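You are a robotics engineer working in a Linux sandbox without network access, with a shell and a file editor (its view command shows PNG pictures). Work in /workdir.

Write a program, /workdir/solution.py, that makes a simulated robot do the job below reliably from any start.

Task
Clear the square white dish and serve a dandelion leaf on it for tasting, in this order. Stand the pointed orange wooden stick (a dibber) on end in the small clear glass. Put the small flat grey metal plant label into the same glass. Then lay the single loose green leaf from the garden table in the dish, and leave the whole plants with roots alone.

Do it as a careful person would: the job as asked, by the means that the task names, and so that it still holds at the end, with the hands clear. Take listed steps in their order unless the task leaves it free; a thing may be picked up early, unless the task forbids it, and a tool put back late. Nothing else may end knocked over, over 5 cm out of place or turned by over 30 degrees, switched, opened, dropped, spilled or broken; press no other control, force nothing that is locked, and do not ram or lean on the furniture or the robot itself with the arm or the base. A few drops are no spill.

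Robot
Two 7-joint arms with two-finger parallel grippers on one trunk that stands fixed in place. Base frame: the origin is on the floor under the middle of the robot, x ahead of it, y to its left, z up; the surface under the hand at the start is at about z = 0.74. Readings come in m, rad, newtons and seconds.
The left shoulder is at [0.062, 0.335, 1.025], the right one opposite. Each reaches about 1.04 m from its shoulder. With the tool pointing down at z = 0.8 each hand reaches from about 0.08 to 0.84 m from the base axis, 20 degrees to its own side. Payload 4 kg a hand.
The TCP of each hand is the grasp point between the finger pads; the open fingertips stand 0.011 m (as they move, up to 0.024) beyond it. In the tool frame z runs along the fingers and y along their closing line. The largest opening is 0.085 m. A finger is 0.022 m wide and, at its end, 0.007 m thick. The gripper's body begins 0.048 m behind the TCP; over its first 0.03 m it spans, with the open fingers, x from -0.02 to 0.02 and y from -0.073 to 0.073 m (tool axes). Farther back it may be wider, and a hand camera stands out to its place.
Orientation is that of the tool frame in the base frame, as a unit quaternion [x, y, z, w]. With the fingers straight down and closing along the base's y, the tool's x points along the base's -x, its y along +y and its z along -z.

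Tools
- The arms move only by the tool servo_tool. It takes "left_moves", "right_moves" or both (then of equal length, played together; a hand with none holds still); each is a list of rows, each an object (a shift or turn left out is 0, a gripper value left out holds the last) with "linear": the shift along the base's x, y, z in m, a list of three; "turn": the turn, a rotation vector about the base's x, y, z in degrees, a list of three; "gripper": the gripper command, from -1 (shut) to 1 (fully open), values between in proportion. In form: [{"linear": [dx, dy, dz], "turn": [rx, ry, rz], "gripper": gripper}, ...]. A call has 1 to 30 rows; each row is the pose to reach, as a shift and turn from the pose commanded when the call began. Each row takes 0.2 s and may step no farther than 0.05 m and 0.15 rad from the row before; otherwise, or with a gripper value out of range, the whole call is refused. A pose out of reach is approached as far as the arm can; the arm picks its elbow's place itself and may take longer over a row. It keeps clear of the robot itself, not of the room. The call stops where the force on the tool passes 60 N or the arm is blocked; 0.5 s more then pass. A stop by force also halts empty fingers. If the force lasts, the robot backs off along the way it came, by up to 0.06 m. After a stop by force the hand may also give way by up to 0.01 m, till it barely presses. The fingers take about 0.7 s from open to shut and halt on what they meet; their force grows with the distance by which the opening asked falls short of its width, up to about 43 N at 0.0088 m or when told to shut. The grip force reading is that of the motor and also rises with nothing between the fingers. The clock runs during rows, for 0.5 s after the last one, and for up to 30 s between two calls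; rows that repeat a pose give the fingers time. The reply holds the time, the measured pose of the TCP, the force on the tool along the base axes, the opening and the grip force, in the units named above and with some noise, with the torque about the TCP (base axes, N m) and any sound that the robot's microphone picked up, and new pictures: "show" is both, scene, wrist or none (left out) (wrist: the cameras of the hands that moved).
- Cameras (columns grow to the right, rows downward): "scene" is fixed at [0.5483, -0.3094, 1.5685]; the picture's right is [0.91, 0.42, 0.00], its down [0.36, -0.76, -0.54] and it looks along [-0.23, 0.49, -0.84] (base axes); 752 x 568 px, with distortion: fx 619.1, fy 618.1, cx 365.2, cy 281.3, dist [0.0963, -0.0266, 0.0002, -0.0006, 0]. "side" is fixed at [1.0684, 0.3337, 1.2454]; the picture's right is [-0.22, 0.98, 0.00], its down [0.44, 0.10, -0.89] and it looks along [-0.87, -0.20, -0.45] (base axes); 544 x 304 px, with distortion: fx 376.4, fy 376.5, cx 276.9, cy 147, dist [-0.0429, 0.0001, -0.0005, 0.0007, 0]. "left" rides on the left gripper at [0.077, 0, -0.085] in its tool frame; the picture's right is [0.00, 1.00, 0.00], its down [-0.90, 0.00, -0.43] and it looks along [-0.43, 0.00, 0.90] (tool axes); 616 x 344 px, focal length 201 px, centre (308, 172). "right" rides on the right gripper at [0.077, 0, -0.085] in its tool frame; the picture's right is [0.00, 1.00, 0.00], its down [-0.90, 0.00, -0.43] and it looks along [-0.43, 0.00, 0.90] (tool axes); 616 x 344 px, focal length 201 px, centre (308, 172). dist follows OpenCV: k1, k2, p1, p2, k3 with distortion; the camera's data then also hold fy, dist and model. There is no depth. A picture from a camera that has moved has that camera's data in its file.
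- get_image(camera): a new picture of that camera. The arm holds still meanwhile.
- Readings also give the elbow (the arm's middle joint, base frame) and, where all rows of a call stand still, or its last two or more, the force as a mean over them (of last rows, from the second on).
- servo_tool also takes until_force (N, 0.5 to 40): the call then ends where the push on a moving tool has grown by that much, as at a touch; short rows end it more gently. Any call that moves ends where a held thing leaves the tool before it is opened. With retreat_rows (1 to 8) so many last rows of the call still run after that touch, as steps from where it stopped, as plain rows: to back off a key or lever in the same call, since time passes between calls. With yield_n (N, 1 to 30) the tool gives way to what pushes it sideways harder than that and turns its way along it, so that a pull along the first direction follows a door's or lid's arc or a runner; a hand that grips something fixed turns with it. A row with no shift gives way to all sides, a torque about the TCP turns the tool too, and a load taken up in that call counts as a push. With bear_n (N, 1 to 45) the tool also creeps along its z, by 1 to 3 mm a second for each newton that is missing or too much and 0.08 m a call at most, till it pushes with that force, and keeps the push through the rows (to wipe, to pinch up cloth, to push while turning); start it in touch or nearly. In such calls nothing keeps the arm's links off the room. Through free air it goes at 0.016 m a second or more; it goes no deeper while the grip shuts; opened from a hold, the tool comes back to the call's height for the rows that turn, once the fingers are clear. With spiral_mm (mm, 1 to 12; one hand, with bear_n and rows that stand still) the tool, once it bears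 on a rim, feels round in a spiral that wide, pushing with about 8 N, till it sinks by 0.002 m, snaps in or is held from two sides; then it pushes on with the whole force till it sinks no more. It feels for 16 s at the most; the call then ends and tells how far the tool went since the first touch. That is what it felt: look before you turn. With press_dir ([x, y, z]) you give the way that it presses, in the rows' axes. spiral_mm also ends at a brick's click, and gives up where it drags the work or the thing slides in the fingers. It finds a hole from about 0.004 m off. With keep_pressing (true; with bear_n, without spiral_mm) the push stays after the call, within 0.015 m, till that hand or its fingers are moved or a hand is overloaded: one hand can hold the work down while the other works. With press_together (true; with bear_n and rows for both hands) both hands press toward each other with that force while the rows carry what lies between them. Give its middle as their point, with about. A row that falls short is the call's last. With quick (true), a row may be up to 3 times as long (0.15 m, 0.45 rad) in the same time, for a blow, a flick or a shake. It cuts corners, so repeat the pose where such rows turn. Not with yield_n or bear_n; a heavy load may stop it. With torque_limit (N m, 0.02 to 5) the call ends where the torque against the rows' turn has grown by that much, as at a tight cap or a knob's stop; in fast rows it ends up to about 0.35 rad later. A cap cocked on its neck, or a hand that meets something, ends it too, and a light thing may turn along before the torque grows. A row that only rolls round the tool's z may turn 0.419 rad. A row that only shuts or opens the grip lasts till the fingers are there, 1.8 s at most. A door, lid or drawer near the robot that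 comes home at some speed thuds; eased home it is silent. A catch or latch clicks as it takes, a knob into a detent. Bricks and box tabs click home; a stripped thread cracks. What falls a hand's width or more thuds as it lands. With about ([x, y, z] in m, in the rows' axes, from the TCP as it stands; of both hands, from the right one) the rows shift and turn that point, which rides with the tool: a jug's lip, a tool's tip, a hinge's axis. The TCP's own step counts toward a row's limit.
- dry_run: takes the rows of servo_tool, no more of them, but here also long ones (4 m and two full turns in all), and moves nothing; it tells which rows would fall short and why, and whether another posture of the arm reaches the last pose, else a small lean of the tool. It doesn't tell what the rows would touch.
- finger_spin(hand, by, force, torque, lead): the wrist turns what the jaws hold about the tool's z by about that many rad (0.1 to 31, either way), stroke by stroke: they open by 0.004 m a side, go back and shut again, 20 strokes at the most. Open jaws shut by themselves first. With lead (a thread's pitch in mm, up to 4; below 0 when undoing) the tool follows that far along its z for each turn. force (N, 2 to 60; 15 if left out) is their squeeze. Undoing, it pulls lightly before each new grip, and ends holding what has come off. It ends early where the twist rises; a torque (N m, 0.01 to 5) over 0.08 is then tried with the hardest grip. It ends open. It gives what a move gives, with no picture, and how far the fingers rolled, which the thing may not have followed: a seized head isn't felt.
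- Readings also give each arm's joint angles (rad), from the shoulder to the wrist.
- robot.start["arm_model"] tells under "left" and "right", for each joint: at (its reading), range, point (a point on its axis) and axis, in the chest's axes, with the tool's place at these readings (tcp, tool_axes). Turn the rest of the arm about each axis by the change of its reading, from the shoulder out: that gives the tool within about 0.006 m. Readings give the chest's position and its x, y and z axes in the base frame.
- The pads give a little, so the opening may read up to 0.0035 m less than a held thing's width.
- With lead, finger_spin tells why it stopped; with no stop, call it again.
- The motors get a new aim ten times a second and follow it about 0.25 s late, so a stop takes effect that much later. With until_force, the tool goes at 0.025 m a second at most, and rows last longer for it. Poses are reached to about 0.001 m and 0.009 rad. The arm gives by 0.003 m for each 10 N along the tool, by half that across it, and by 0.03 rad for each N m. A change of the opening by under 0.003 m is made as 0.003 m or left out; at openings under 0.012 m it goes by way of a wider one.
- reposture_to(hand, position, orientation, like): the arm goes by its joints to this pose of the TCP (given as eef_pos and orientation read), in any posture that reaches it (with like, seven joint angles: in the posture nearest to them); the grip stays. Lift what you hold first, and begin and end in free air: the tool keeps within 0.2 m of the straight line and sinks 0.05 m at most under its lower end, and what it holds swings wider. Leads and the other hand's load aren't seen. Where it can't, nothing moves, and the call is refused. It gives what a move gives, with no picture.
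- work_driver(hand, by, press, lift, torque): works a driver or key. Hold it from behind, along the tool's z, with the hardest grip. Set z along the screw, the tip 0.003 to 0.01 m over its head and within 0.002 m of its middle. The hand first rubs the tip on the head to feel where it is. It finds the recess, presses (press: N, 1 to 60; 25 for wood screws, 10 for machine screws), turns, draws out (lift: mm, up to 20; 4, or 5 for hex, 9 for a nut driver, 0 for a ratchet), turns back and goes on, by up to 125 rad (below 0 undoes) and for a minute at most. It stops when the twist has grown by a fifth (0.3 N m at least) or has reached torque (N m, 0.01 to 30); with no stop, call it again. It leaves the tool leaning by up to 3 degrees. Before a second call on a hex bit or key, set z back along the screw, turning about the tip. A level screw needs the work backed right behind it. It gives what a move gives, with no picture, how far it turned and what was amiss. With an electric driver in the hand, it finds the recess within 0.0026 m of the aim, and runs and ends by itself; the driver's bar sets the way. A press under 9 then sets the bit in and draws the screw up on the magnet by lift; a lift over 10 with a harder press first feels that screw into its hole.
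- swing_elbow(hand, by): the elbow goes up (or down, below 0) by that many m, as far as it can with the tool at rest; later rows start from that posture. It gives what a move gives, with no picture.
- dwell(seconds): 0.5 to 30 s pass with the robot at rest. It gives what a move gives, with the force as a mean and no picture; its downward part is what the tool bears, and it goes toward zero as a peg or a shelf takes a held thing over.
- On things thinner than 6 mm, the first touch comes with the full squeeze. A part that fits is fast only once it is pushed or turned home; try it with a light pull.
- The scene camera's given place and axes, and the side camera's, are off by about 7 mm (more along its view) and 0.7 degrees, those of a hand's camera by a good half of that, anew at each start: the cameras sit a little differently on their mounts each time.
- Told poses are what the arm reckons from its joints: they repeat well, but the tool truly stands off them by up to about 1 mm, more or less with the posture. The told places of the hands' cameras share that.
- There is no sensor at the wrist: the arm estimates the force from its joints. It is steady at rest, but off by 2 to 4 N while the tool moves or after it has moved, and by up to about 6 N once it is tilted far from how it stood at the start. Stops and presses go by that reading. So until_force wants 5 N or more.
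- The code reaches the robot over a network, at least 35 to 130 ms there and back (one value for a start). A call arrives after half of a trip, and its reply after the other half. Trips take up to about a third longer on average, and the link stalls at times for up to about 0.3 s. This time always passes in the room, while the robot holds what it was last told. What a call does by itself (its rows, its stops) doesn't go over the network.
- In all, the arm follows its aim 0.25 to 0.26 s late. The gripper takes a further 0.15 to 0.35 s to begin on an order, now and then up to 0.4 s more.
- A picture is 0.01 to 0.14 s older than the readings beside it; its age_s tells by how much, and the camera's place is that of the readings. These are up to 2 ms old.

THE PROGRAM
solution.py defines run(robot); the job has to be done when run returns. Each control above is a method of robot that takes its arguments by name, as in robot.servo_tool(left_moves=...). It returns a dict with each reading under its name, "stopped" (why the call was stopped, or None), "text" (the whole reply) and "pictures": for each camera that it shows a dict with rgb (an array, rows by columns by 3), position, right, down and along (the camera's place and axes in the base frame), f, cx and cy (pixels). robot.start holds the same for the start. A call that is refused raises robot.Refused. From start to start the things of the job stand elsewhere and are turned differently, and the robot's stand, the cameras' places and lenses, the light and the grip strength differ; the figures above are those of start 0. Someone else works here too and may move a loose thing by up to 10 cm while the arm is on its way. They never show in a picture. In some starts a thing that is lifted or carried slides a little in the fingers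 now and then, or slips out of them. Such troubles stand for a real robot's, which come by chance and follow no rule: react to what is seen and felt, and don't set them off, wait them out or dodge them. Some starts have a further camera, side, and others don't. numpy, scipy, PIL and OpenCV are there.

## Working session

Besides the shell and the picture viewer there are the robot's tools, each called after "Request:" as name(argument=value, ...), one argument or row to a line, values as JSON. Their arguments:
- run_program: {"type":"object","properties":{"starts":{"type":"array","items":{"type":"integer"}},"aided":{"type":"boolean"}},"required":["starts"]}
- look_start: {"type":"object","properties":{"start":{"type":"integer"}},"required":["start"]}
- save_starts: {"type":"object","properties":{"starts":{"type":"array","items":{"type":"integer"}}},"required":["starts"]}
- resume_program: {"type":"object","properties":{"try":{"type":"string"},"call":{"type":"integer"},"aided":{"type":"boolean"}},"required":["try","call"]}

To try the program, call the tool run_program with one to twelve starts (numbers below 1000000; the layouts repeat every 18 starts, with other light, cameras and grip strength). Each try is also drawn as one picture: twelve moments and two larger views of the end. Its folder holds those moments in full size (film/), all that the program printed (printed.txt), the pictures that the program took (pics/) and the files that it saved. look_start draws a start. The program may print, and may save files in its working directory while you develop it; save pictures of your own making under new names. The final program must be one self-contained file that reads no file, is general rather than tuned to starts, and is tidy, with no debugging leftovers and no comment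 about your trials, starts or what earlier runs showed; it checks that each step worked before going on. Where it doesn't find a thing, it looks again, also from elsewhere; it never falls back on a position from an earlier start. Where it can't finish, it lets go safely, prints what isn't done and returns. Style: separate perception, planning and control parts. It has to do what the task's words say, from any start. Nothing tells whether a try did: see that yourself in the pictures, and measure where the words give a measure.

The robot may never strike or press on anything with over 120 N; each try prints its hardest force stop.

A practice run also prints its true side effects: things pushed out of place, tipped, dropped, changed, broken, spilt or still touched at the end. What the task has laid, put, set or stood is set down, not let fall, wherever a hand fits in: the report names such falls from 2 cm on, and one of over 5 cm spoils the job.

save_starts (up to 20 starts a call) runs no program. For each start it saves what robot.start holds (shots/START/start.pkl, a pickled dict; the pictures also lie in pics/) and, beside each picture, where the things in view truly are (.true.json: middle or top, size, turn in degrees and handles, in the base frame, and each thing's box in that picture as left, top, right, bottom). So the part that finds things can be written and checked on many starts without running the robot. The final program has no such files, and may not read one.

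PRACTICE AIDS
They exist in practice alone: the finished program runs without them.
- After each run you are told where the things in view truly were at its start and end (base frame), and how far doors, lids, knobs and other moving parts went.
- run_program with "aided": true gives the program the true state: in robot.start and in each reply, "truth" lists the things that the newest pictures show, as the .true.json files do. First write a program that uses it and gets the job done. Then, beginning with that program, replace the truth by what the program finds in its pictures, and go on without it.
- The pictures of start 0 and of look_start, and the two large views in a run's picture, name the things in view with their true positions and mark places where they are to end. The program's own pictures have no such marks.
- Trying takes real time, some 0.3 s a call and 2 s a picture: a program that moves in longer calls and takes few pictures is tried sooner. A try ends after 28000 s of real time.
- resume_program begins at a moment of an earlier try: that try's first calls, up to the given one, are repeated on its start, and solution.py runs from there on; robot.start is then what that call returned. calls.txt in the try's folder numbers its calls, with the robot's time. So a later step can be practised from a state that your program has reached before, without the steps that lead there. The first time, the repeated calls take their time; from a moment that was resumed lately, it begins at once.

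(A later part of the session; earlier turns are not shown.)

```bash
cd /workdir && cat src/b1_camera.py src/b2_detect.py
```

```text
# ---- The hand's shape, in the tool frame ----

FULL_OPENING = 0.085
FINGER_TIP = 0.024
LOW_CORNER = np.array([-0.011, 0.0, FINGER_TIP])   # lowest edge of the fingers when they lean back
LENS = np.array([0.077, 0.0, -0.085])


def gripper_boxes(width):
    """Boxes (x, y and z ranges) that enclose the fingers and their links."""
    half = width / 2
    tip = FINGER_TIP - 0.013 * (max(width - 0.03, 0.0) / (FULL_OPENING - 0.03)) ** 2
    boxes = [((-0.011, 0.011), (half, half + 0.008), (tip - 0.004, tip)),
             ((-0.011, 0.011), (half, half + 0.013), (tip - 0.037, tip - 0.004)),
             ((-0.020, 0.020), (half, half + 0.026), (-0.075, tip - 0.040)),
             ((-0.022, 0.022), (0.0, 0.045), (-0.095, -0.054))]
    outer = np.linspace(half + 0.030, max(0.067, half + 0.031), 6)
    back = np.linspace(tip - 0.037, -0.075, 7)
    boxes += [((-0.016, 0.016), (half, y), (low, high)) for y, high, low in zip(outer, back, back[1:])]
    return boxes + [(x, (-y[1], -y[0]), z) for x, y, z in boxes]


WRIST_BOXES = [((-0.057, -0.030), (-0.018, 0.018), (-0.120, -0.080)),
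               ((0.065, 0.103), (-0.015, 0.015), (-0.118, -0.078)),
               ((0.038, 0.088), (-0.046, 0.046), (-0.165, -0.135)),
               ((-0.042, 0.042), (-0.042, 0.042), (-0.360, -0.095))]


# ======================================================================================
# Perception
# ======================================================================================

WOOD = np.array([135.0, 118.0, 106.0])   # pictures are balanced so that the table has this colour


@dataclass
class Calibration:
    """What the pictures tell about the hand camera's mount, its colours and the table."""
    shift: np.ndarray
    twist: np.ndarray
    table: float
    gains: np.ndarray


class View:
    """One picture of the hand camera together with the place it was taken from."""

    def __init__(self, picture, pose, width, calibration):
        self.picture, self.pose, self.width = picture, pose, width
        self.raw = np.asarray(picture["rgb"], np.float32)
        self.focal = np.array([picture["f"], picture.get("fy", picture["f"])], float)
        self.centre = np.array([picture["cx"], picture["cy"]], float) - 0.5
        if picture.get("dist") is not None:
            matrix = np.vstack([np.c_[np.diag(self.focal), self.centre], UP])
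            self.raw = cv2.undistort(self.raw, matrix, np.array(picture["dist"], float))
        self.calibrate(calibration)
        self.open = self.unhidden()

    def calibrate(self, calibration):
        p, rot = self.picture, self.pose.rot
        self.table = calibration.table
        self.position = np.array(p["position"]) + rot @ calibration.shift
        self.axes = Rotation.from_rotvec(rot @ calibration.twist).apply([p["right"], p["down"], p["along"]])
        self.rgb = self.raw * calibration.gains.astype(np.float32)

    def project(self, points):
        local = (np.asarray(points) - self.position) @ self.axes.T
        return local[..., :2] / np.maximum(local[..., 2:], 1e-3) * self.focal + self.centre

    def unhidden(self):
        """1 where the picture shows the room, 0 where it shows the gripper."""
        mask = np.ones(self.raw.shape[:2], np.uint8)
        for box in gripper_boxes(self.width):
            corners = self.project(self.pose.to_base(list(itertools.product(*box))))
            cv2.fillConvexPoly(mask, cv2.convexHull(corners.round().astype(np.int32)), 0)
        return cv2.erode(mask, np.ones((5, 5), np.uint8)).astype(np.float32)

    def sample(self, image, points):
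        """The image's values at a 2-D array of points, and which of the points are in sight."""
        pixels = self.project(points).astype(np.float32)
        values = cv2.remap(image, pixels, None, cv2.INTER_LINEAR, borderMode=cv2.BORDER_REPLICATE)
        return values, cv2.remap(self.open, pixels, None, cv2.INTER_LINEAR) > 0.99


class Grid:
    """A level lattice of points; pictures are mapped onto it to be seen from straight above."""

    def __init__(self, centre, half, cell):
        self.cell = cell
        x, y = (c + cell * np.arange(-round(h / cell), round(h / cell) + 1)
                for c, h in zip(centre, np.broadcast_to(half, 2)))
        self.xy = np.stack(np.meshgrid(x, y, indexing="ij"), -1)

    def at(self, z):
        return np.dstack([self.xy, np.full(self.xy.shape[:2], z)])

    def blur(self, image, sigma):
        return cv2.GaussianBlur(image.astype(np.float32), (0, 0), sigma / self.cell)

    def mean(self, views, feature, heights):
        """The mean of feature(rgb) over the views and heights, and how many views saw each cell."""
        total, count = 0.0, 0.0
        for view in views:
            image = feature(view.rgb).astype(np.float32)
            for z in heights:
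                values, seen = view.sample(image, self.at(z))
                total, count = total + values * seen, count + seen
        return (total / np.maximum(count, 1)).astype(np.float32), count / len(heights)


WORK_AREA = Grid((0.55, 0.12), (0.37, 0.56), 0.002)


def grey(rgb):
    return rgb.mean(-1)


def calibrate(views, calibration):
    """Balance the colours, and correct mount and table height until all views show one table top."""
    grid = Grid((0.55, 0.12), (0.25, 0.40), 0.002)
    colours = []
    for view in views:
        values, seen = view.sample(view.raw, grid.at(calibration.table))
        colours.append(values[seen])
    gains = WOOD / np.median(np.concatenate(colours), 0)
    spread = np.array([0.005, 0.005, 0.01, 0.008, 0.008, 0.008, 0.01])
    origin = np.r_[calibration.shift, calibration.twist, calibration.table]
    state = origin.copy()
    for blur in (0.008, 0.008, 0.006, 0.004, 0.004, 0.003, 0.003, 0.002, 0.002, 0.002, 0.002):
        calibration = Calibration(state[:3], state[3:6], state[6], gains)
        points = grid.at(calibration.table)
        images, slopes, weights = [], [], []
        for view in views:
            view.calibrate(calibration)
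            image, seen = view.sample(np.log(grey(view.rgb) + 20), points)
            images.append(grid.blur(image, blur) - grid.blur(image, 3 * blur))
            rays = points - view.position
            gx, gy = np.gradient(images[-1], grid.cell)
            normal = np.dstack([gx, gy, -(gx * rays[..., 0] + gy * rays[..., 1]) / rays[..., 2]])
            slopes.append(np.dstack([normal @ view.pose.rot, np.cross(rays, normal) @ view.pose.rot,
                                     -normal[..., 2]]))
            weights.append((grid.blur(seen, 2 * blur) > 0.95) * unit(rays)[..., 2] ** 4)
        information, pull = np.diag(spread ** -2.0), (origin - state) / spread ** 2
        for i, j in itertools.combinations(range(len(views)), 2):
            error = images[i] - images[j]
            noise = grid.blur(error ** 2, 0.012) + 1e-5
            mismatch = noise / (grid.blur(images[i] ** 2 + images[j] ** 2, 0.012) + 1e-5)
            weight = np.minimum(weights[i], weights[j]) * np.exp(-4 * mismatch) / noise * 0.01
            used = weight > 1e-3
            slope = (slopes[i] - slopes[j])[used]
            information += (slope.T * weight[used]) @ slope
            pull += slope.T @ (weight * error)[used]
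        state = state + np.linalg.solve(information, pull)
    calibration = Calibration(state[:3], state[3:6], state[6], gains)
    for view in views:
        view.calibrate(calibration)
    return calibration


# ---- Colours ----

def tints(rgb):
    red, green, blue = np.moveaxis(np.log(rgb + 4), -1, 0)
    return red - green, green - blue, grey(rgb)


def colour_class(redness, yellowness, brightness):
    def mask(rgb):
        bounds = (redness, yellowness, brightness)
        return np.all([(v > low) & (v < high) for v, (low, high) in zip(tints(rgb), bounds)], 0)
    return mask


is_orange = colour_class((0.26, 0.60), (0.36, 1.1), (60, 255))
is_white = colour_class((-0.06, 0.09), (-0.12, 0.07), (165, 999))
is_leaf = colour_class((-0.70, -0.08), (0.28, 2.0), (55, 255))
is_twine = colour_class((-0.30, -0.02), (0.02, 0.30), (15, 110))
is_bowl = colour_class((0.18, 0.50), (0.28, 1.1), (50, 220))
is_pole = colour_class((0.33, 0.80), (0.10, 0.38), (25, 120))


def orangeness(rgb):
    return np.clip((rgb[..., 0] - rgb[..., 2] - 25) / 85, 0, 1) * (tints(rgb)[0] > 0.12)


def whiteness(rgb):
    return np.clip((rgb.min(-1) - 100) / 110, 0, 1)


def label_likeness(rgb):
    redness, yellowness, brightness = tints(cv2.GaussianBlur(rgb, (0, 0), 0.7))
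    return np.exp(-0.5 * (((redness - 0.04) / 0.05) ** 2 + (np.maximum(yellowness, 0) / 0.04) ** 2
                          + (np.log((brightness + 4) / 105) / 0.3) ** 2))


def colour(rgb):
    return np.log(rgb + 20) * 1.5


def darkness(rgb):
    return -np.log(grey(rgb) + 20)


# ---- Searching and fitting ----

def match_shape(grid, image, outside, reach, yaws=(0.0,), border=0.012):
    """For each cell, how well the image shows a shape there (inside less border), and at what yaw.

    outside(along, across) is the distance from the shape's outline, negative within.
    """
    offsets = Grid((0, 0), reach + border, grid.cell).at(0.0)
    scores = []
    for yaw in yaws:
        distance = outside(offsets @ direction(yaw), offsets @ direction(yaw + 90))
        inner, outer = distance < 0, (distance > grid.cell) & (distance < border)
        kernel = (inner / inner.sum() - outer / outer.sum()).astype(np.float32)
        scores.append(cv2.filter2D(image, -1, kernel, borderType=cv2.BORDER_CONSTANT))
    return np.max(scores, 0), np.asarray(yaws)[np.argmax(scores, 0)]


def bar(length, width):
    return lambda along, across: np.maximum(np.abs(along) - length / 2, np.abs(across) - width / 2)


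def peak(score):
    return np.unravel_index(np.argmax(score), score.shape)


def fit_outline(views, feature, outline, starts, scale, gaps=(0.003, 0.0012)):
    """The parameters whose outline has the most feature just inside and the least just outside.

    outline(parameters, view) gives points and their outward normals.  With a feature in three
    channels any change across the outline counts.  Returns the parameters and the mean contrast.
    """
    images = [feature(view.rgb).astype(np.float32) for view in views]

    def contrast(parameters, gap):
        total, count, size = 0.0, 0, 0
        for view, image in zip(views, images):
            points, normals = outline(parameters, view)
            values, seen = view.sample(image, np.stack([points - gap * normals, points + gap * normals]))
            steps = (values[0] - values[1])[seen.all(0)]
            if steps.ndim > 1:
                steps = np.tanh(np.linalg.norm(steps, axis=-1))
            total, count, size = total + steps.sum(), count + len(steps), len(points)
        return total / max(count, 0.3 * size)

    best = max((np.array(start, float) for start in starts), key=lambda p: contrast(p, gaps[0]))
    for gap in gaps:
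        simplex = best + np.vstack([np.zeros(len(best)), np.diag(scale)]) * gap / gaps[0]
        best = optimize.minimize(lambda p: -contrast(p, gap) - contrast(p, 0.5 * gap), best, method="Nelder-Mead",
                                 options={"initial_simplex": simplex, "maxfev": 70 * len(best),
                                          "xatol": 1e-4, "fatol": 1e-4}).x
    return best, contrast(best, gaps[-1])


def steepest(views, point, count):
    """The views that see the point from nearest and most nearly straight above."""
    def rank(view):
        ray = view.position - point
        seen = view.sample(view.open, Grid(point[:2], 0.04, 0.02).at(point[2]))[1].mean()
        return seen ** 2 * unit(ray)[2] ** 4 / np.linalg.norm(ray)
    return sorted(views, key=rank, reverse=True)[:count]


# ---- The dish ----

def dish_outline(parameters, view):
    x, y, yaw = parameters
    straight = DISH_HALF - DISH_CORNER
    points, normals = [], []
    for side in range(4):
        normal, along = direction(yaw + 90 * side), direction(yaw + 90 * side + 90)
        points.append(DISH_HALF * normal + np.outer(np.linspace(-straight, straight, 15), along))
        normals.append(np.tile(normal, (15, 1)))
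    return np.vstack(points) + [x, y, view.table + DISH_RIM], np.vstack(normals)


def find_dish(views, grid=WORK_AREA):
    table = views[0].table
    image = grid.mean(views, is_white, [table + DISH_RIM])[0]
    shape = Dish(np.zeros(3), 0.0)
    score, yaws = match_shape(grid, image, lambda a, b: shape.outside(np.dstack([a, b, 0 * a])), 0.085,
                              np.arange(0, 90, 7.5), border=0.02)
    score -= 2 * np.maximum(grid.blur(image, 0.07) - 0.45, 0)   # a white thing far larger than the dish
    cell = peak(score)
    if score[cell] < 0.35:
        return None
    near = steepest(views, at_height(grid.xy[cell], table), 2)
    (x, y, yaw), contrast = fit_outline(near, whiteness, dish_outline, [[*grid.xy[cell], yaws[cell]]],
                                        [0.004, 0.004, 4], gaps=(0.005, 0.002))
    return Dish(np.array([x, y, table]), yaw) if contrast > 0.2 else None


# ---- The glass ----

def ring_scores(views, grid):
    """How much each cell looks like the middle of the glass's rim, a thin dark circle."""
    def shifted(image, offset):
        matrix = np.float32([[1, 0, -offset[1] / grid.cell], [0, 1, -offset[0] / grid.cell]])
        return cv2.warpAffine(image, matrix, image.shape[::-1])

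    total, count = 0.0, 0.0
    for view in views:
        points = grid.at(view.table + GLASS_RIM)
        image, seen = view.sample(darkness(view.rgb), points)
        image = grid.blur(image, 0.0007)
        steepness = unit(points - view.position)[..., 2] ** 6 if len(views) > 1 else 1
        weight = (ndimage.binary_erosion(seen, iterations=3) * steepness).astype(np.float32)
        for yaw in np.arange(0, 180, 11.25):
            radial = direction(yaw)
            ridge = image - np.maximum(shifted(image, 0.003 * radial), shifted(image, -0.003 * radial))
            ridge = np.maximum(shifted(ridge, 0.0006 * radial), shifted(ridge, -0.0006 * radial))
            ridge = np.clip(ridge / 0.08, 0, 1) * weight
            for offset in (GLASS_RADIUS * radial, -GLASS_RADIUS * radial):
                total, count = total + shifted(ridge, offset), count + shifted(weight, offset)
    return total / (count + 6.0)


def glass_candidates(views, grid, others, count):
    """The likeliest places of the glass, each with its score, away from the other upright things."""
    score = ring_scores(views, grid)
    for column in others:
        score[np.linalg.norm(grid.xy - column.centre[:2], axis=-1) < column.radius + 0.015] = 0
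    found = []
    for _ in range(count):
        cell = peak(score)
        found.append((at_height(grid.xy[cell], views[0].table), float(score[cell])))
        score[np.linalg.norm(grid.xy - grid.xy[cell], axis=-1) < 0.04] = 0
    return found


# ---- Things to keep clear of ----

def find_column(views, mask, radius, wall, height, levels, threshold):
    """A round thing whose outer `wall` is in the mask at the given levels."""
    grid = Grid((0.60, 0.12), (0.42, 0.62), 0.003)
    image, seen = grid.mean(views, mask, [views[0].table + z for z in levels])
    image = image[tuple(ndimage.distance_transform_edt(seen < 0.5, return_distances=False, return_indices=True))]
    score = match_shape(grid, image, lambda a, b: np.abs(np.hypot(a, b) - radius + wall / 2) - wall / 2,
                        radius, border=0.02)[0]
    cell = peak(score)
    return Column(at_height(grid.xy[cell], views[0].table), radius, height) if score[cell] > threshold else None


def find_obstacles(views):
    kinds = [(is_twine, 0.036, 0.036, 0.079, (0.04, 0.06, 0.077), 0.2),    # spool
             (is_bowl, 0.140, 0.140, 0.112, (0.11,), 0.3),                 # salad bowl
             (is_pole, 0.021, 0.021, 1.500, (0.03, 0.06, 0.09, 0.12), 0.15),   # parasol pole
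             (is_white, 0.040, 0.006, 0.027, (0.026,), 0.25)]              # ashtray
    return [column for column in (find_column(views, *kind) for kind in kinds) if column]


# ---- The dibber ----

def dibber_outline(rod, view):
    stations = np.r_[0.002, 0.005, np.arange(0.01, 0.122, 0.004)] - DIBBER_LENGTH / 2
    middles = rod.at(stations)
    across = unit(np.cross(rod.axis, middles - view.position))
    radii = dibber_radius(stations)[:, None]
    points, normals = [middles + radii * across, middles - radii * across], [across, -across]
    for sign, radius in ((-1, 0.008), (1, 0.0035)):
        ball = rod.at(sign * (DIBBER_LENGTH / 2 - radius))
        side = unit(np.cross(rod.axis, ball - view.position))
        out = sign * unit(np.cross(ball - view.position, side))
        fan = np.radians(np.linspace(-35, 35, 6))[:, None]
        normals.append(np.cos(fan) * out + np.sin(fan) * side)
        points.append(ball + radius * normals[-1])
    return np.vstack(points), np.vstack(normals)


def fit_dibber(views, place, starts, scale):
    """Fit the dibber, which place(*parameters) puts somewhere; returns it and the contrast."""
    best, contrast = fit_outline(views, orangeness, lambda p, view: dibber_outline(place(*p), view), starts,
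                                 scale, gaps=(0.004, 0.002, 0.0015))
    return place(*best), contrast


def resting(x, y, yaw, dish, length, thickness):
    """A long thing as it lies at that place: on the table, in the dish or across its rim."""
    stations, slopes = np.linspace(-0.48, 0.48, 65) * length, np.linspace(-0.6, 0.6, 241)
    ground = dish.surface(np.array([x, y, 0.0]) + np.outer(stations, direction(yaw))) + thickness(stations)
    heights = (ground - np.outer(slopes, stations)).max(1) + 1e-4 * np.abs(slopes)
    lowest = np.argmin(heights)
    return Rod(np.array([x, y, heights[lowest]]), unit(direction(yaw) + slopes[lowest] * UP))


def find_lying_dibber(views, grid, dish):
    def place(x, y, yaw):
        return resting(x, y, yaw, dish, DIBBER_LENGTH, dibber_radius)

    z = views[0].table + 0.015
    image = grid.mean(views, is_orange, [z])[0]
    score, yaws = match_shape(grid, image, bar(DIBBER_LENGTH - 0.01, 0.014), 0.066, np.arange(0, 180, 7.5))
    score -= 3 * np.maximum(grid.blur(image, 0.03) - 0.22, 0)   # an orange thing far larger than the dibber
    cell = peak(score)
    if score[cell] < 0.3:
        return None
    near = steepest(views, at_height(grid.xy[cell], z), 2)
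    fits = [fit_dibber(near, place, [[*grid.xy[cell], yaws[cell] + flip]], [0.004, 0.004, 4]) for flip in (0, 180)]
    rod, contrast = max(fits, key=lambda fit: fit[1])
    return rod if contrast > 0.3 else None


def find_standing_dibber(views, glass):
    def place(x, y, lean_x, lean_y):
        axis = unit([lean_x, lean_y, 1.0])
        return Rod(glass.centre + [x, y, GLASS_FLOOR + 0.008] + (DIBBER_LENGTH / 2 - 0.008) * axis, axis)

    feet = [np.zeros(2)] + [0.011 * direction(yaw)[:2] for yaw in range(0, 360, 45)]
    starts = [[*foot, *((0.019 * direction(yaw)[:2] - foot) / 0.041)] for foot in feet for yaw in range(0, 360, 15)]
    rod, contrast = fit_dibber(views, place, starts, [0.004, 0.004, 0.08, 0.08])
    return rod if contrast > 0.25 and flat_distance(rod.at(-0.055), glass.centre) < GLASS_RADIUS else None


def slid(held, pivot, along, angle):
    """A thing in the tool frame after it has slid and turned between the pads, about the pivot."""
    swing = turn([0, 1, 0], angle)
    axis = swing @ held.axis
    return Rod(pivot + swing @ (held.centre - pivot) + along * axis, axis)


def follow_held(view, held, pivot, outline, feature):
    """Where a thing that was `held` now is in the tool frame, and how clearly its edges show."""
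    def slid_outline(p, _):
        return outline(slid(held, pivot, *p).out_of(view.pose), view)

    slides = itertools.product(np.arange(-0.024, 0.025, 0.003), np.arange(-42, 43, 6))
    rough, likeness = fit_outline([view], feature, slid_outline, slides, [0.003, 5], gaps=(0.002,))
    nearby = [rough + step for step in itertools.product(np.arange(-0.004, 0.0041, 0.001), range(-12, 13, 2))]
    best, contrast = fit_outline([view], colour, slid_outline, nearby + [(0, 0)], [0.001, 2], gaps=(0.0007,))
    return slid(held, pivot, *best), contrast, likeness


def find_held_dibber(view, held):
    rod, contrast, likeness = follow_held(view, held, held.at(-held.centre[0] / held.axis[0]), dibber_outline,
                                          orangeness)
    return rod if likeness > 0.15 else None


# ---- The label ----

def label_outline(rod, across):
    sides = rod.at(np.linspace(-0.025, 0.025, 14))
    width = np.outer(np.linspace(-0.002, 0.002, 4), across)
    points = [sides + across * LABEL_WIDTH / 2, sides - across * LABEL_WIDTH / 2,
              rod.at(LABEL_LENGTH / 2) + width, rod.at(-LABEL_LENGTH / 2) + width]
    normals = np.repeat([across, -across, rod.axis, -rod.axis], [14, 14, 4, 4], 0)
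    return np.vstack(points), normals


def resting_label(x, y, yaw, dish):
    return resting(x, y, yaw, dish, LABEL_LENGTH, lambda stations: 0.001)


def find_lying_label(views, grid, dish, others):
    z = views[0].table + 0.005
    image = grid.mean(views, label_likeness, [z])[0]
    score, yaws = match_shape(grid, image, bar(LABEL_LENGTH - 0.004, LABEL_WIDTH - 0.002), 0.03,
                              np.arange(0, 180, 7.5), border=0.007)
    for column in others:
        score[np.linalg.norm(grid.xy - column.centre[:2], axis=-1) < column.radius] = 0
    cell = peak(score)
    if score[cell] < 0.15:
        return None
    best, contrast = fit_outline(steepest(views, at_height(grid.xy[cell], z), 2), label_likeness,
                                 lambda p, view: label_outline(resting_label(*p, dish), direction(p[2] + 90)),
                                 [[*grid.xy[cell], yaws[cell]]], [0.003, 0.003, 5], gaps=(0.003, 0.002))
    return resting_label(*best, dish) if contrast > 0.2 else None


def find_held_label(view, held):
    rod, contrast, likeness = follow_held(view, held, held.at(LABEL_GRIP),
                                          lambda rod, _: label_outline(rod, view.pose.rot[:, 1]), label_likeness)
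    return rod if likeness > 0.15 else None


# ---- The leaf ----

def find_leaf(views, grid, z):
    """The green shape that is as large as one leaf and lies by itself; a whole plant is far larger."""
    image, seen = grid.mean(views, is_leaf, [z])
    green = cv2.morphologyEx((image > 0.4).astype(np.uint8), cv2.MORPH_OPEN, np.ones((2, 2), np.uint8)) > 0
    groups, count = ndimage.label(ndimage.distance_transform_edt(~green) * grid.cell < 0.012)
    unknown = seen < 0.5
    unknown[[0, -1], :] = unknown[:, [0, -1]] = True
    leaves = []
    for index in range(1, count + 1):
        points = grid.xy[green & (groups == index)]
        if not 0.0005 < len(points) * grid.cell ** 2 < 0.0032 or unknown[groups == index].any():
            continue
        middle = points.mean(0)
        axis, across = np.linalg.svd(points - middle, full_matrices=False)[2]
        along = (points - middle) @ axis
        if along.max() > -along.min():   # the blade is broadest toward its tip
            axis, along = -axis, -along
        if 0.085 < np.ptp(along) < 0.15 and np.ptp(points @ across) < 0.055:
            centre = middle + (along.max() - LEAF_LENGTH / 2) * axis
            leaves.append((len(points), Rod(at_height(centre, z), np.r_[axis, 0.0])))
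    return max(leaves, key=lambda leaf: leaf[0])[1] if leaves else None
```

```bash
cd /workdir && cat src/c_plan.py src/d_control.py
```

```text
# ======================================================================================
# Planning
# ======================================================================================

HUB = np.array([0.42, 0.15, 0.0])   # the middle of the area that the hand works in
DIBBER_OPENING, LABEL_OPENING, LEAF_OPENING = 0.026, 0.015, 0.040


@functools.lru_cache(maxsize=None)
def hand_points(width, fingers_only=False):
    """Points on the hand's surface in the tool frame, densest on the fingers."""
    points = []
    for box in gripper_boxes(width) + WRIST_BOXES:
        finger = box[2][1] > 0
        if finger or not fingers_only:
            pitch = 0.005 if finger else 0.015
            axes = [np.linspace(low, high, math.ceil((high - low) / pitch) + 1) for low, high in box]
            lattice = np.stack(np.meshgrid(*axes, indexing="ij"), -1)
            skin = np.ones(lattice.shape[:3], bool)
            skin[1:-1, 1:-1, 1:-1] = False
            points.append(lattice[skin])
    return np.vstack(points)


def rod_points(rod, length):
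    return rod.at(np.linspace(-0.5, 0.5, 21) * length)


@dataclass
class World:
    """What is known of the table top."""
    table: float
    obstacles: list
    dish: Dish = None
    glass: Column = None
    standing: Rod = None   # the dibber, once it is in the glass

    def room(self, points):
        """The least distance of the points from the things that stand on the table."""
        gaps = [column.distance(points).min() for column in self.obstacles]
        if self.glass:
            gaps.append(self.glass.distance(points, hollow=True).min())
        if self.standing:
            along = np.clip((points - self.standing.centre) @ self.standing.axis, -0.058, 0.058)
            gaps.append((np.linalg.norm(points - self.standing.at(along), axis=-1) - dibber_radius(along)).min())
        return min(gaps, default=1.0)

    def headroom(self, points):
        """The least height of the points above dish and table."""
        return (points[..., 2] - (self.dish.surface(points) if self.dish else self.table)).min()

    def hand_room(self, poses, width):
        return min(self.room(pose.to_base(hand_points(width))) for pose in poses)


def awkwardness(pose):
    """A small cost for headings near the ends of the wrist's range."""
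    return max(abs(pose.heading() - 180) - 120, 0) / 60


def ranked(options):
    """The plans of (merit, plan) pairs, best first."""
    return [plan for _, plan in sorted(options, key=lambda option: -option[0])]


def routes(world, start, heading, goal, width, load=None):
    """Clear paths from one pose to another, up, across and down, the lowest first."""
    body = hand_points(round(width, 3))
    body = body if load is None else np.vstack([body, load])
    for detour in (False, True):
        for lift in (0.0, 0.02, 0.04, 0.06, 0.09, 0.12, 0.16):
            z = max(start.pos[2], goal.pos[2]) + lift
            path = [Pose(at_height(start.pos, z), start.rot), Pose(at_height(goal.pos, z), goal.rot)]
            if detour:
                path.insert(1, Pose(at_height(HUB, z), tool(180)))
            swept = np.vstack([pose.to_base(body) for pose in interpolate(path, heading, 0.02, 10)])
            if world.room(swept) > 0.018 and swept[:, 2].min() > world.table + 0.035:
                yield path + [goal]


def viewpoints(world, point, heading, distance, slant=5.0):
    """Poses from which the camera sees the point, from about `heading` and `slant` off the vertical."""
    for further, swing in itertools.product((0, 0.04, 0.09), (0, -30, 30, -60, 60, -100, 100, 180)):
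        for tilt in (slant - 15, slant + 3):
            lens = point - (distance + further) * direction(heading + swing, slant - 90)
            pose = placing(tool(heading + swing, tilt), LENS, lens)
            if awkwardness(pose) < 0.6 and world.hand_room([pose], FULL_OPENING) > 0.025:
                yield pose


def dibber_grasps(world, dibber):
    """Grasps just past the collar, with the camera on the handle's side, as deep as the ground allows."""
    options = []
    for offset, tilt, roll in itertools.product((0.012, 0.018, 0.024), (-25, -15, -5), range(-24, 25, 8)):
        rot = turn(dibber.axis, roll) @ tool(yaw_of(dibber.axis), tilt + 5 - elevation_of(dibber.axis))
        pose = placing(rot, [0, 0, FINGER_TIP - 0.008], dibber.at(offset))
        fingers = np.vstack([hand_points(DIBBER_OPENING, True), hand_points(0.015, True)])
        lacking = max(0.001 - world.headroom(pose.to_base(fingers)), 0.0)
        pose = pose.backed(lacking)
        room = world.hand_room([pose, pose.backed(0.03), pose.shifted(0.04 * UP)], DIBBER_OPENING)
        if lacking < 0.0055 and room > 0.002:
            cost = 0.2 * offset + 3e-4 * (tilt + 25) + 5e-5 * abs(roll) + 1.2 * lacking
            options.append((min(room, 0.012) - cost, pose))
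    return ranked(options)


def dibber_stand(world, held, heading):
    """The pose that stands the held dibber on its handle in the glass, leaning away from the hand."""
    axis = direction(heading, 74)
    rot = turn_onto(tool(heading, 50) @ held.axis, axis) @ tool(heading, 50)
    ball = world.glass.centre + (GLASS_FLOOR + 0.008) * UP + 0.003 * direction(heading)
    return placing(rot, held.at(0.008 - DIBBER_LENGTH / 2), ball)


def dibber_stand_headings(world, held, present):
    """Headings for that, preferring room for the hand, a lean away from the dish and little turning."""
    options = []
    for heading in range(15, 360, 15):
        pose = dibber_stand(world, held, heading)
        room = world.hand_room([pose, pose.backed(0.05)], 0.03)
        beside = World(world.table, world.obstacles).hand_room([pose, pose.backed(0.05)], 0.03)
        headroom = world.headroom(pose.to_base(hand_points(0.03)))
        if room > 0.001 and beside > 0.008 and headroom > 0.015:
            tip = pose.to_base(held.at(DIBBER_LENGTH / 2))
            away = min(flat_distance(tip, world.dish.centre), 0.26)
            options.append((min(beside, 0.03) + 0.4 * away - 1e-4 * abs(heading - present)
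                            - 0.02 * awkwardness(pose), heading))
    return ranked(options)


def label_pinches(world, label):
    """Poses that set the fingers' low corners on the ground on both sides of one end of the flat label."""
    options = []
    for rod, tilt, offset in itertools.product((label, label.reversed()), (-15, -11, -20), (0.020, 0.014, 0.008)):
        corner = at_height(rod.at(offset), label.centre[2] - 0.001)
        pose = placing(tool(yaw_of(rod.axis), tilt), LOW_CORNER, corner)
        room = world.hand_room([pose, pose.shifted(0.03 * UP)], LABEL_OPENING)
        if room > 0.002 and world.headroom(pose.to_base(hand_points(LABEL_OPENING, True))) > -0.0005:
            for perch in label_perches(world, rod)[:1]:
                cost = (2e-4 * abs(tilt + 15) + 0.3 * abs(offset - 0.02) + 0.01 * awkwardness(pose)
                        + 1e-4 * abs(wrap(yaw_of(perch.axis) - yaw_of(rod.axis))))
                options.append((min(room, 0.01) - cost, (pose, rod, perch)))
    return ranked(options)


def label_perches(world, label):
    """Places across the dish's rim where the label's held end overhangs and can be gripped deeply."""
    options = []
    for side, aside in itertools.product(range(4), (-0.025, -0.012, 0.0, 0.012, 0.025)):
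        yaw = world.dish.yaw + 90 * side
        x, y, _ = world.dish.centre + 0.0465 * direction(yaw) + aside * direction(yaw + 90)
        perch = resting_label(x, y, yaw, world.dish)
        room = world.hand_room([label_grasp(perch, -30, 0)], 0.02)
        if room > 0.004:
            cost = 0.1 * flat_distance(perch.centre, label.centre) + 2e-4 * abs(wrap(yaw - yaw_of(label.axis)))
            options.append((min(room, 0.015) - cost - 0.01 * awkwardness(label_grasp(perch, -30, 0)), perch))
    return ranked(options)


def label_grasp(label, tilt, roll, reach=0.023):
    rot = turn(label.axis, roll) @ tool(yaw_of(label.axis), tilt)
    return placing(rot, LOW_CORNER, label.at(reach) - 0.007 * UP)


def label_grasps(world, label):
    """Deep grasps of the label's raised end."""
    options = []
    for tilt, roll, reach in itertools.product((-30, -22, -14, -38), (0, -10, 10), (0.023, 0.025, 0.027)):
        pose = label_grasp(label, tilt, roll, reach)
        room = world.hand_room([pose, pose.backed(0.025)], 0.02)
        headroom = world.headroom(pose.to_base(hand_points(0.02, True)))
        if room > 0.002 and headroom > -0.001:
            cost = 2e-4 * abs(tilt + 30) + 3e-4 * abs(roll) + 0.5 * (reach - 0.023)
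            options.append((min(room, 0.01) + 2 * min(headroom, 0.001) - cost, pose))
    return ranked(options)


def label_drops(world, held, present):
    """Poses that put the held label's free end as low into the glass as the fingers and the dibber allow."""
    options = []
    floor = world.glass.centre + GLASS_FLOOR * UP
    lean = yaw_of(world.standing.at(-0.01) - floor)
    edges = np.vstack([rod_points(held, LABEL_LENGTH) + [0, side, 0] for side in (-0.005, 0.005)])
    near = np.vstack([hand_points(LABEL_OPENING, True), edges])
    for swing, rise, back in itertools.product(range(-90, 91, 15), (68, 76, 84), (0.009, 0.013, 0.017)):
        heading = lean + swing
        rot = turn_onto(tool(heading, 25) @ held.axis, direction(heading, rise)) @ tool(heading, 25)
        foot = floor - back * direction(lean + swing / 2)
        for height in np.arange(0.003, 0.032, 0.003):
            pose = placing(rot, held.at(-LABEL_LENGTH / 2), foot + height * UP)
            way = np.vstack([pose.shifted(lift * label_way(pose, held)).to_base(near) for lift in (0, 0.02, 0.04)])
            tight = world.room(way)
            if tight > 0.002:
                room = world.hand_room([pose, pose.shifted(0.05 * label_way(pose, held))], LABEL_OPENING)
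                wide = World(world.table, world.obstacles).hand_room([pose], LABEL_OPENING)
                if room > 0.002 and wide > 0.008:
                    merit = (3 * min(tight, 0.005) + 0.3 * min(wide, 0.02) - 0.6 * height
                             - 2e-5 * abs(pose.heading() - present) - 0.005 * awkwardness(pose))
                    options.append((merit, pose))
                if tight > 0.005:
                    break
    return ranked(options)


def label_way(pose, held):
    """The direction along which the label goes into the glass, reversed: up and away from the dibber."""
    return unit(UP - 0.1 * direction(yaw_of(pose.rot @ held.axis)))


def leaf_grasps(world, leaf):
    options = []
    for flip, offset in itertools.product((0, 180), (-0.004, -0.015)):
        pose = placing(tool(yaw_of(leaf.axis) + flip), [0, 0, FINGER_TIP], leaf.at(offset) - 0.002 * UP)
        room = world.hand_room([pose, pose.shifted(0.04 * UP)], LEAF_OPENING)
        if room > 0.003:
            options.append((min(room, 0.015) - 0.2 * abs(offset) - 5e-5 * abs(pose.heading() - 180), pose))
    return ranked(options)


def leaf_lays(world, held, present):
    """Poses that bring the held leaf down along a diagonal of the dish."""
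    options = []
    for corner in range(4):
        yaw = world.dish.yaw + 45 + 90 * corner
        rot = turn(UP, yaw - yaw_of(tool(0) @ held.axis)) @ tool(0)
        pose = placing(rot, [*held.centre[:2], FINGER_TIP], world.dish.centre + (DISH_FLOOR + 0.004) * UP)
        room = world.hand_room([pose, pose.shifted(0.04 * UP)], LEAF_OPENING)
        if room > 0.002:
            options.append((min(room, 0.012) - 3e-5 * abs(pose.heading() - present) - 0.01 * awkwardness(pose), pose))
    return ranked(options)


# ======================================================================================
# Control
# ======================================================================================

class Hand:
    """One arm: moves it along poses and keeps its newest readings."""

    def __init__(self, robot, side):
        self.robot, self.side = robot, side
        self.read(robot.start)

    def read(self, reply):
        self.reply = reply
        self.pose = Pose(np.array(reply[self.side + "_eef_pos"], float),
                         Rotation.from_quat(reply[self.side + "_orientation"]).as_matrix())
        self.width = reply[self.side + "_width"]
        self.squeeze = reply[self.side + "_grip_force"]
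        self.heading = self.pose.heading(near=180 - math.degrees(reply[self.side + "_joint angles"][6]))

    def rows(self, poses):
        return [{"linear": (p.pos - self.pose.pos).tolist(),
                 "turn": Rotation.from_matrix(p.rot @ self.pose.rot.T).as_rotvec(degrees=True).tolist()}
                for p in poses]

    def servo(self, rows, **options):
        self.read(self.robot.servo_tool(**{self.side + "_moves": rows}, **options))
        return self.reply["stopped"]

    def reaches(self, path):
        rows = self.rows(interpolate([self.pose] + path, self.heading, 0.5, 45))
        return "fall short" not in self.robot.dry_run(**{self.side + "_moves": rows})["text"]

    def move(self, path, step=0.04, turn_step=7.5, width=None, **options):
        """Follow the path; returns why the hand was stopped, or None."""
        poses = interpolate([self.pose] + path, self.heading, step, turn_step)
        poses.append(poses[-1])
        for first in range(0, len(poses), 22):
            rows = self.rows(poses[first:first + 22])
            if width is not None:
                rows[0]["gripper"] = 2 * width / FULL_OPENING - 1
            stopped = self.servo(rows, **options)
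            if stopped:
                return stopped
        return None

    def grip(self, width, rows=4):
        return self.servo([{"gripper": min(2 * width / FULL_OPENING - 1, 1.0)}] * rows)

    def feel(self, pose, step=0.003):
        """Go slowly toward the pose; True if the hand touched something on the way."""
        return bool(self.move([pose], step=step, until_force=5))

    def picture(self):
        self.servo([{}], show="wrist")
        return self.reply["pictures"][self.side]

    def swing_aside(self, shoulder, goal):
        """Swing the arm about its shoulder, which leaves the wrist as it is."""
        sweep = yaw_of(goal - shoulder) - yaw_of(self.pose.pos - shoulder)
        start = self.pose
        poses = [Pose(start.pos + t * (goal - start.pos), turn(UP, t * sweep) @ start.rot)
                 for t in np.linspace(0, 1, 21)[1:]]
        self.servo(self.rows(poses))
```

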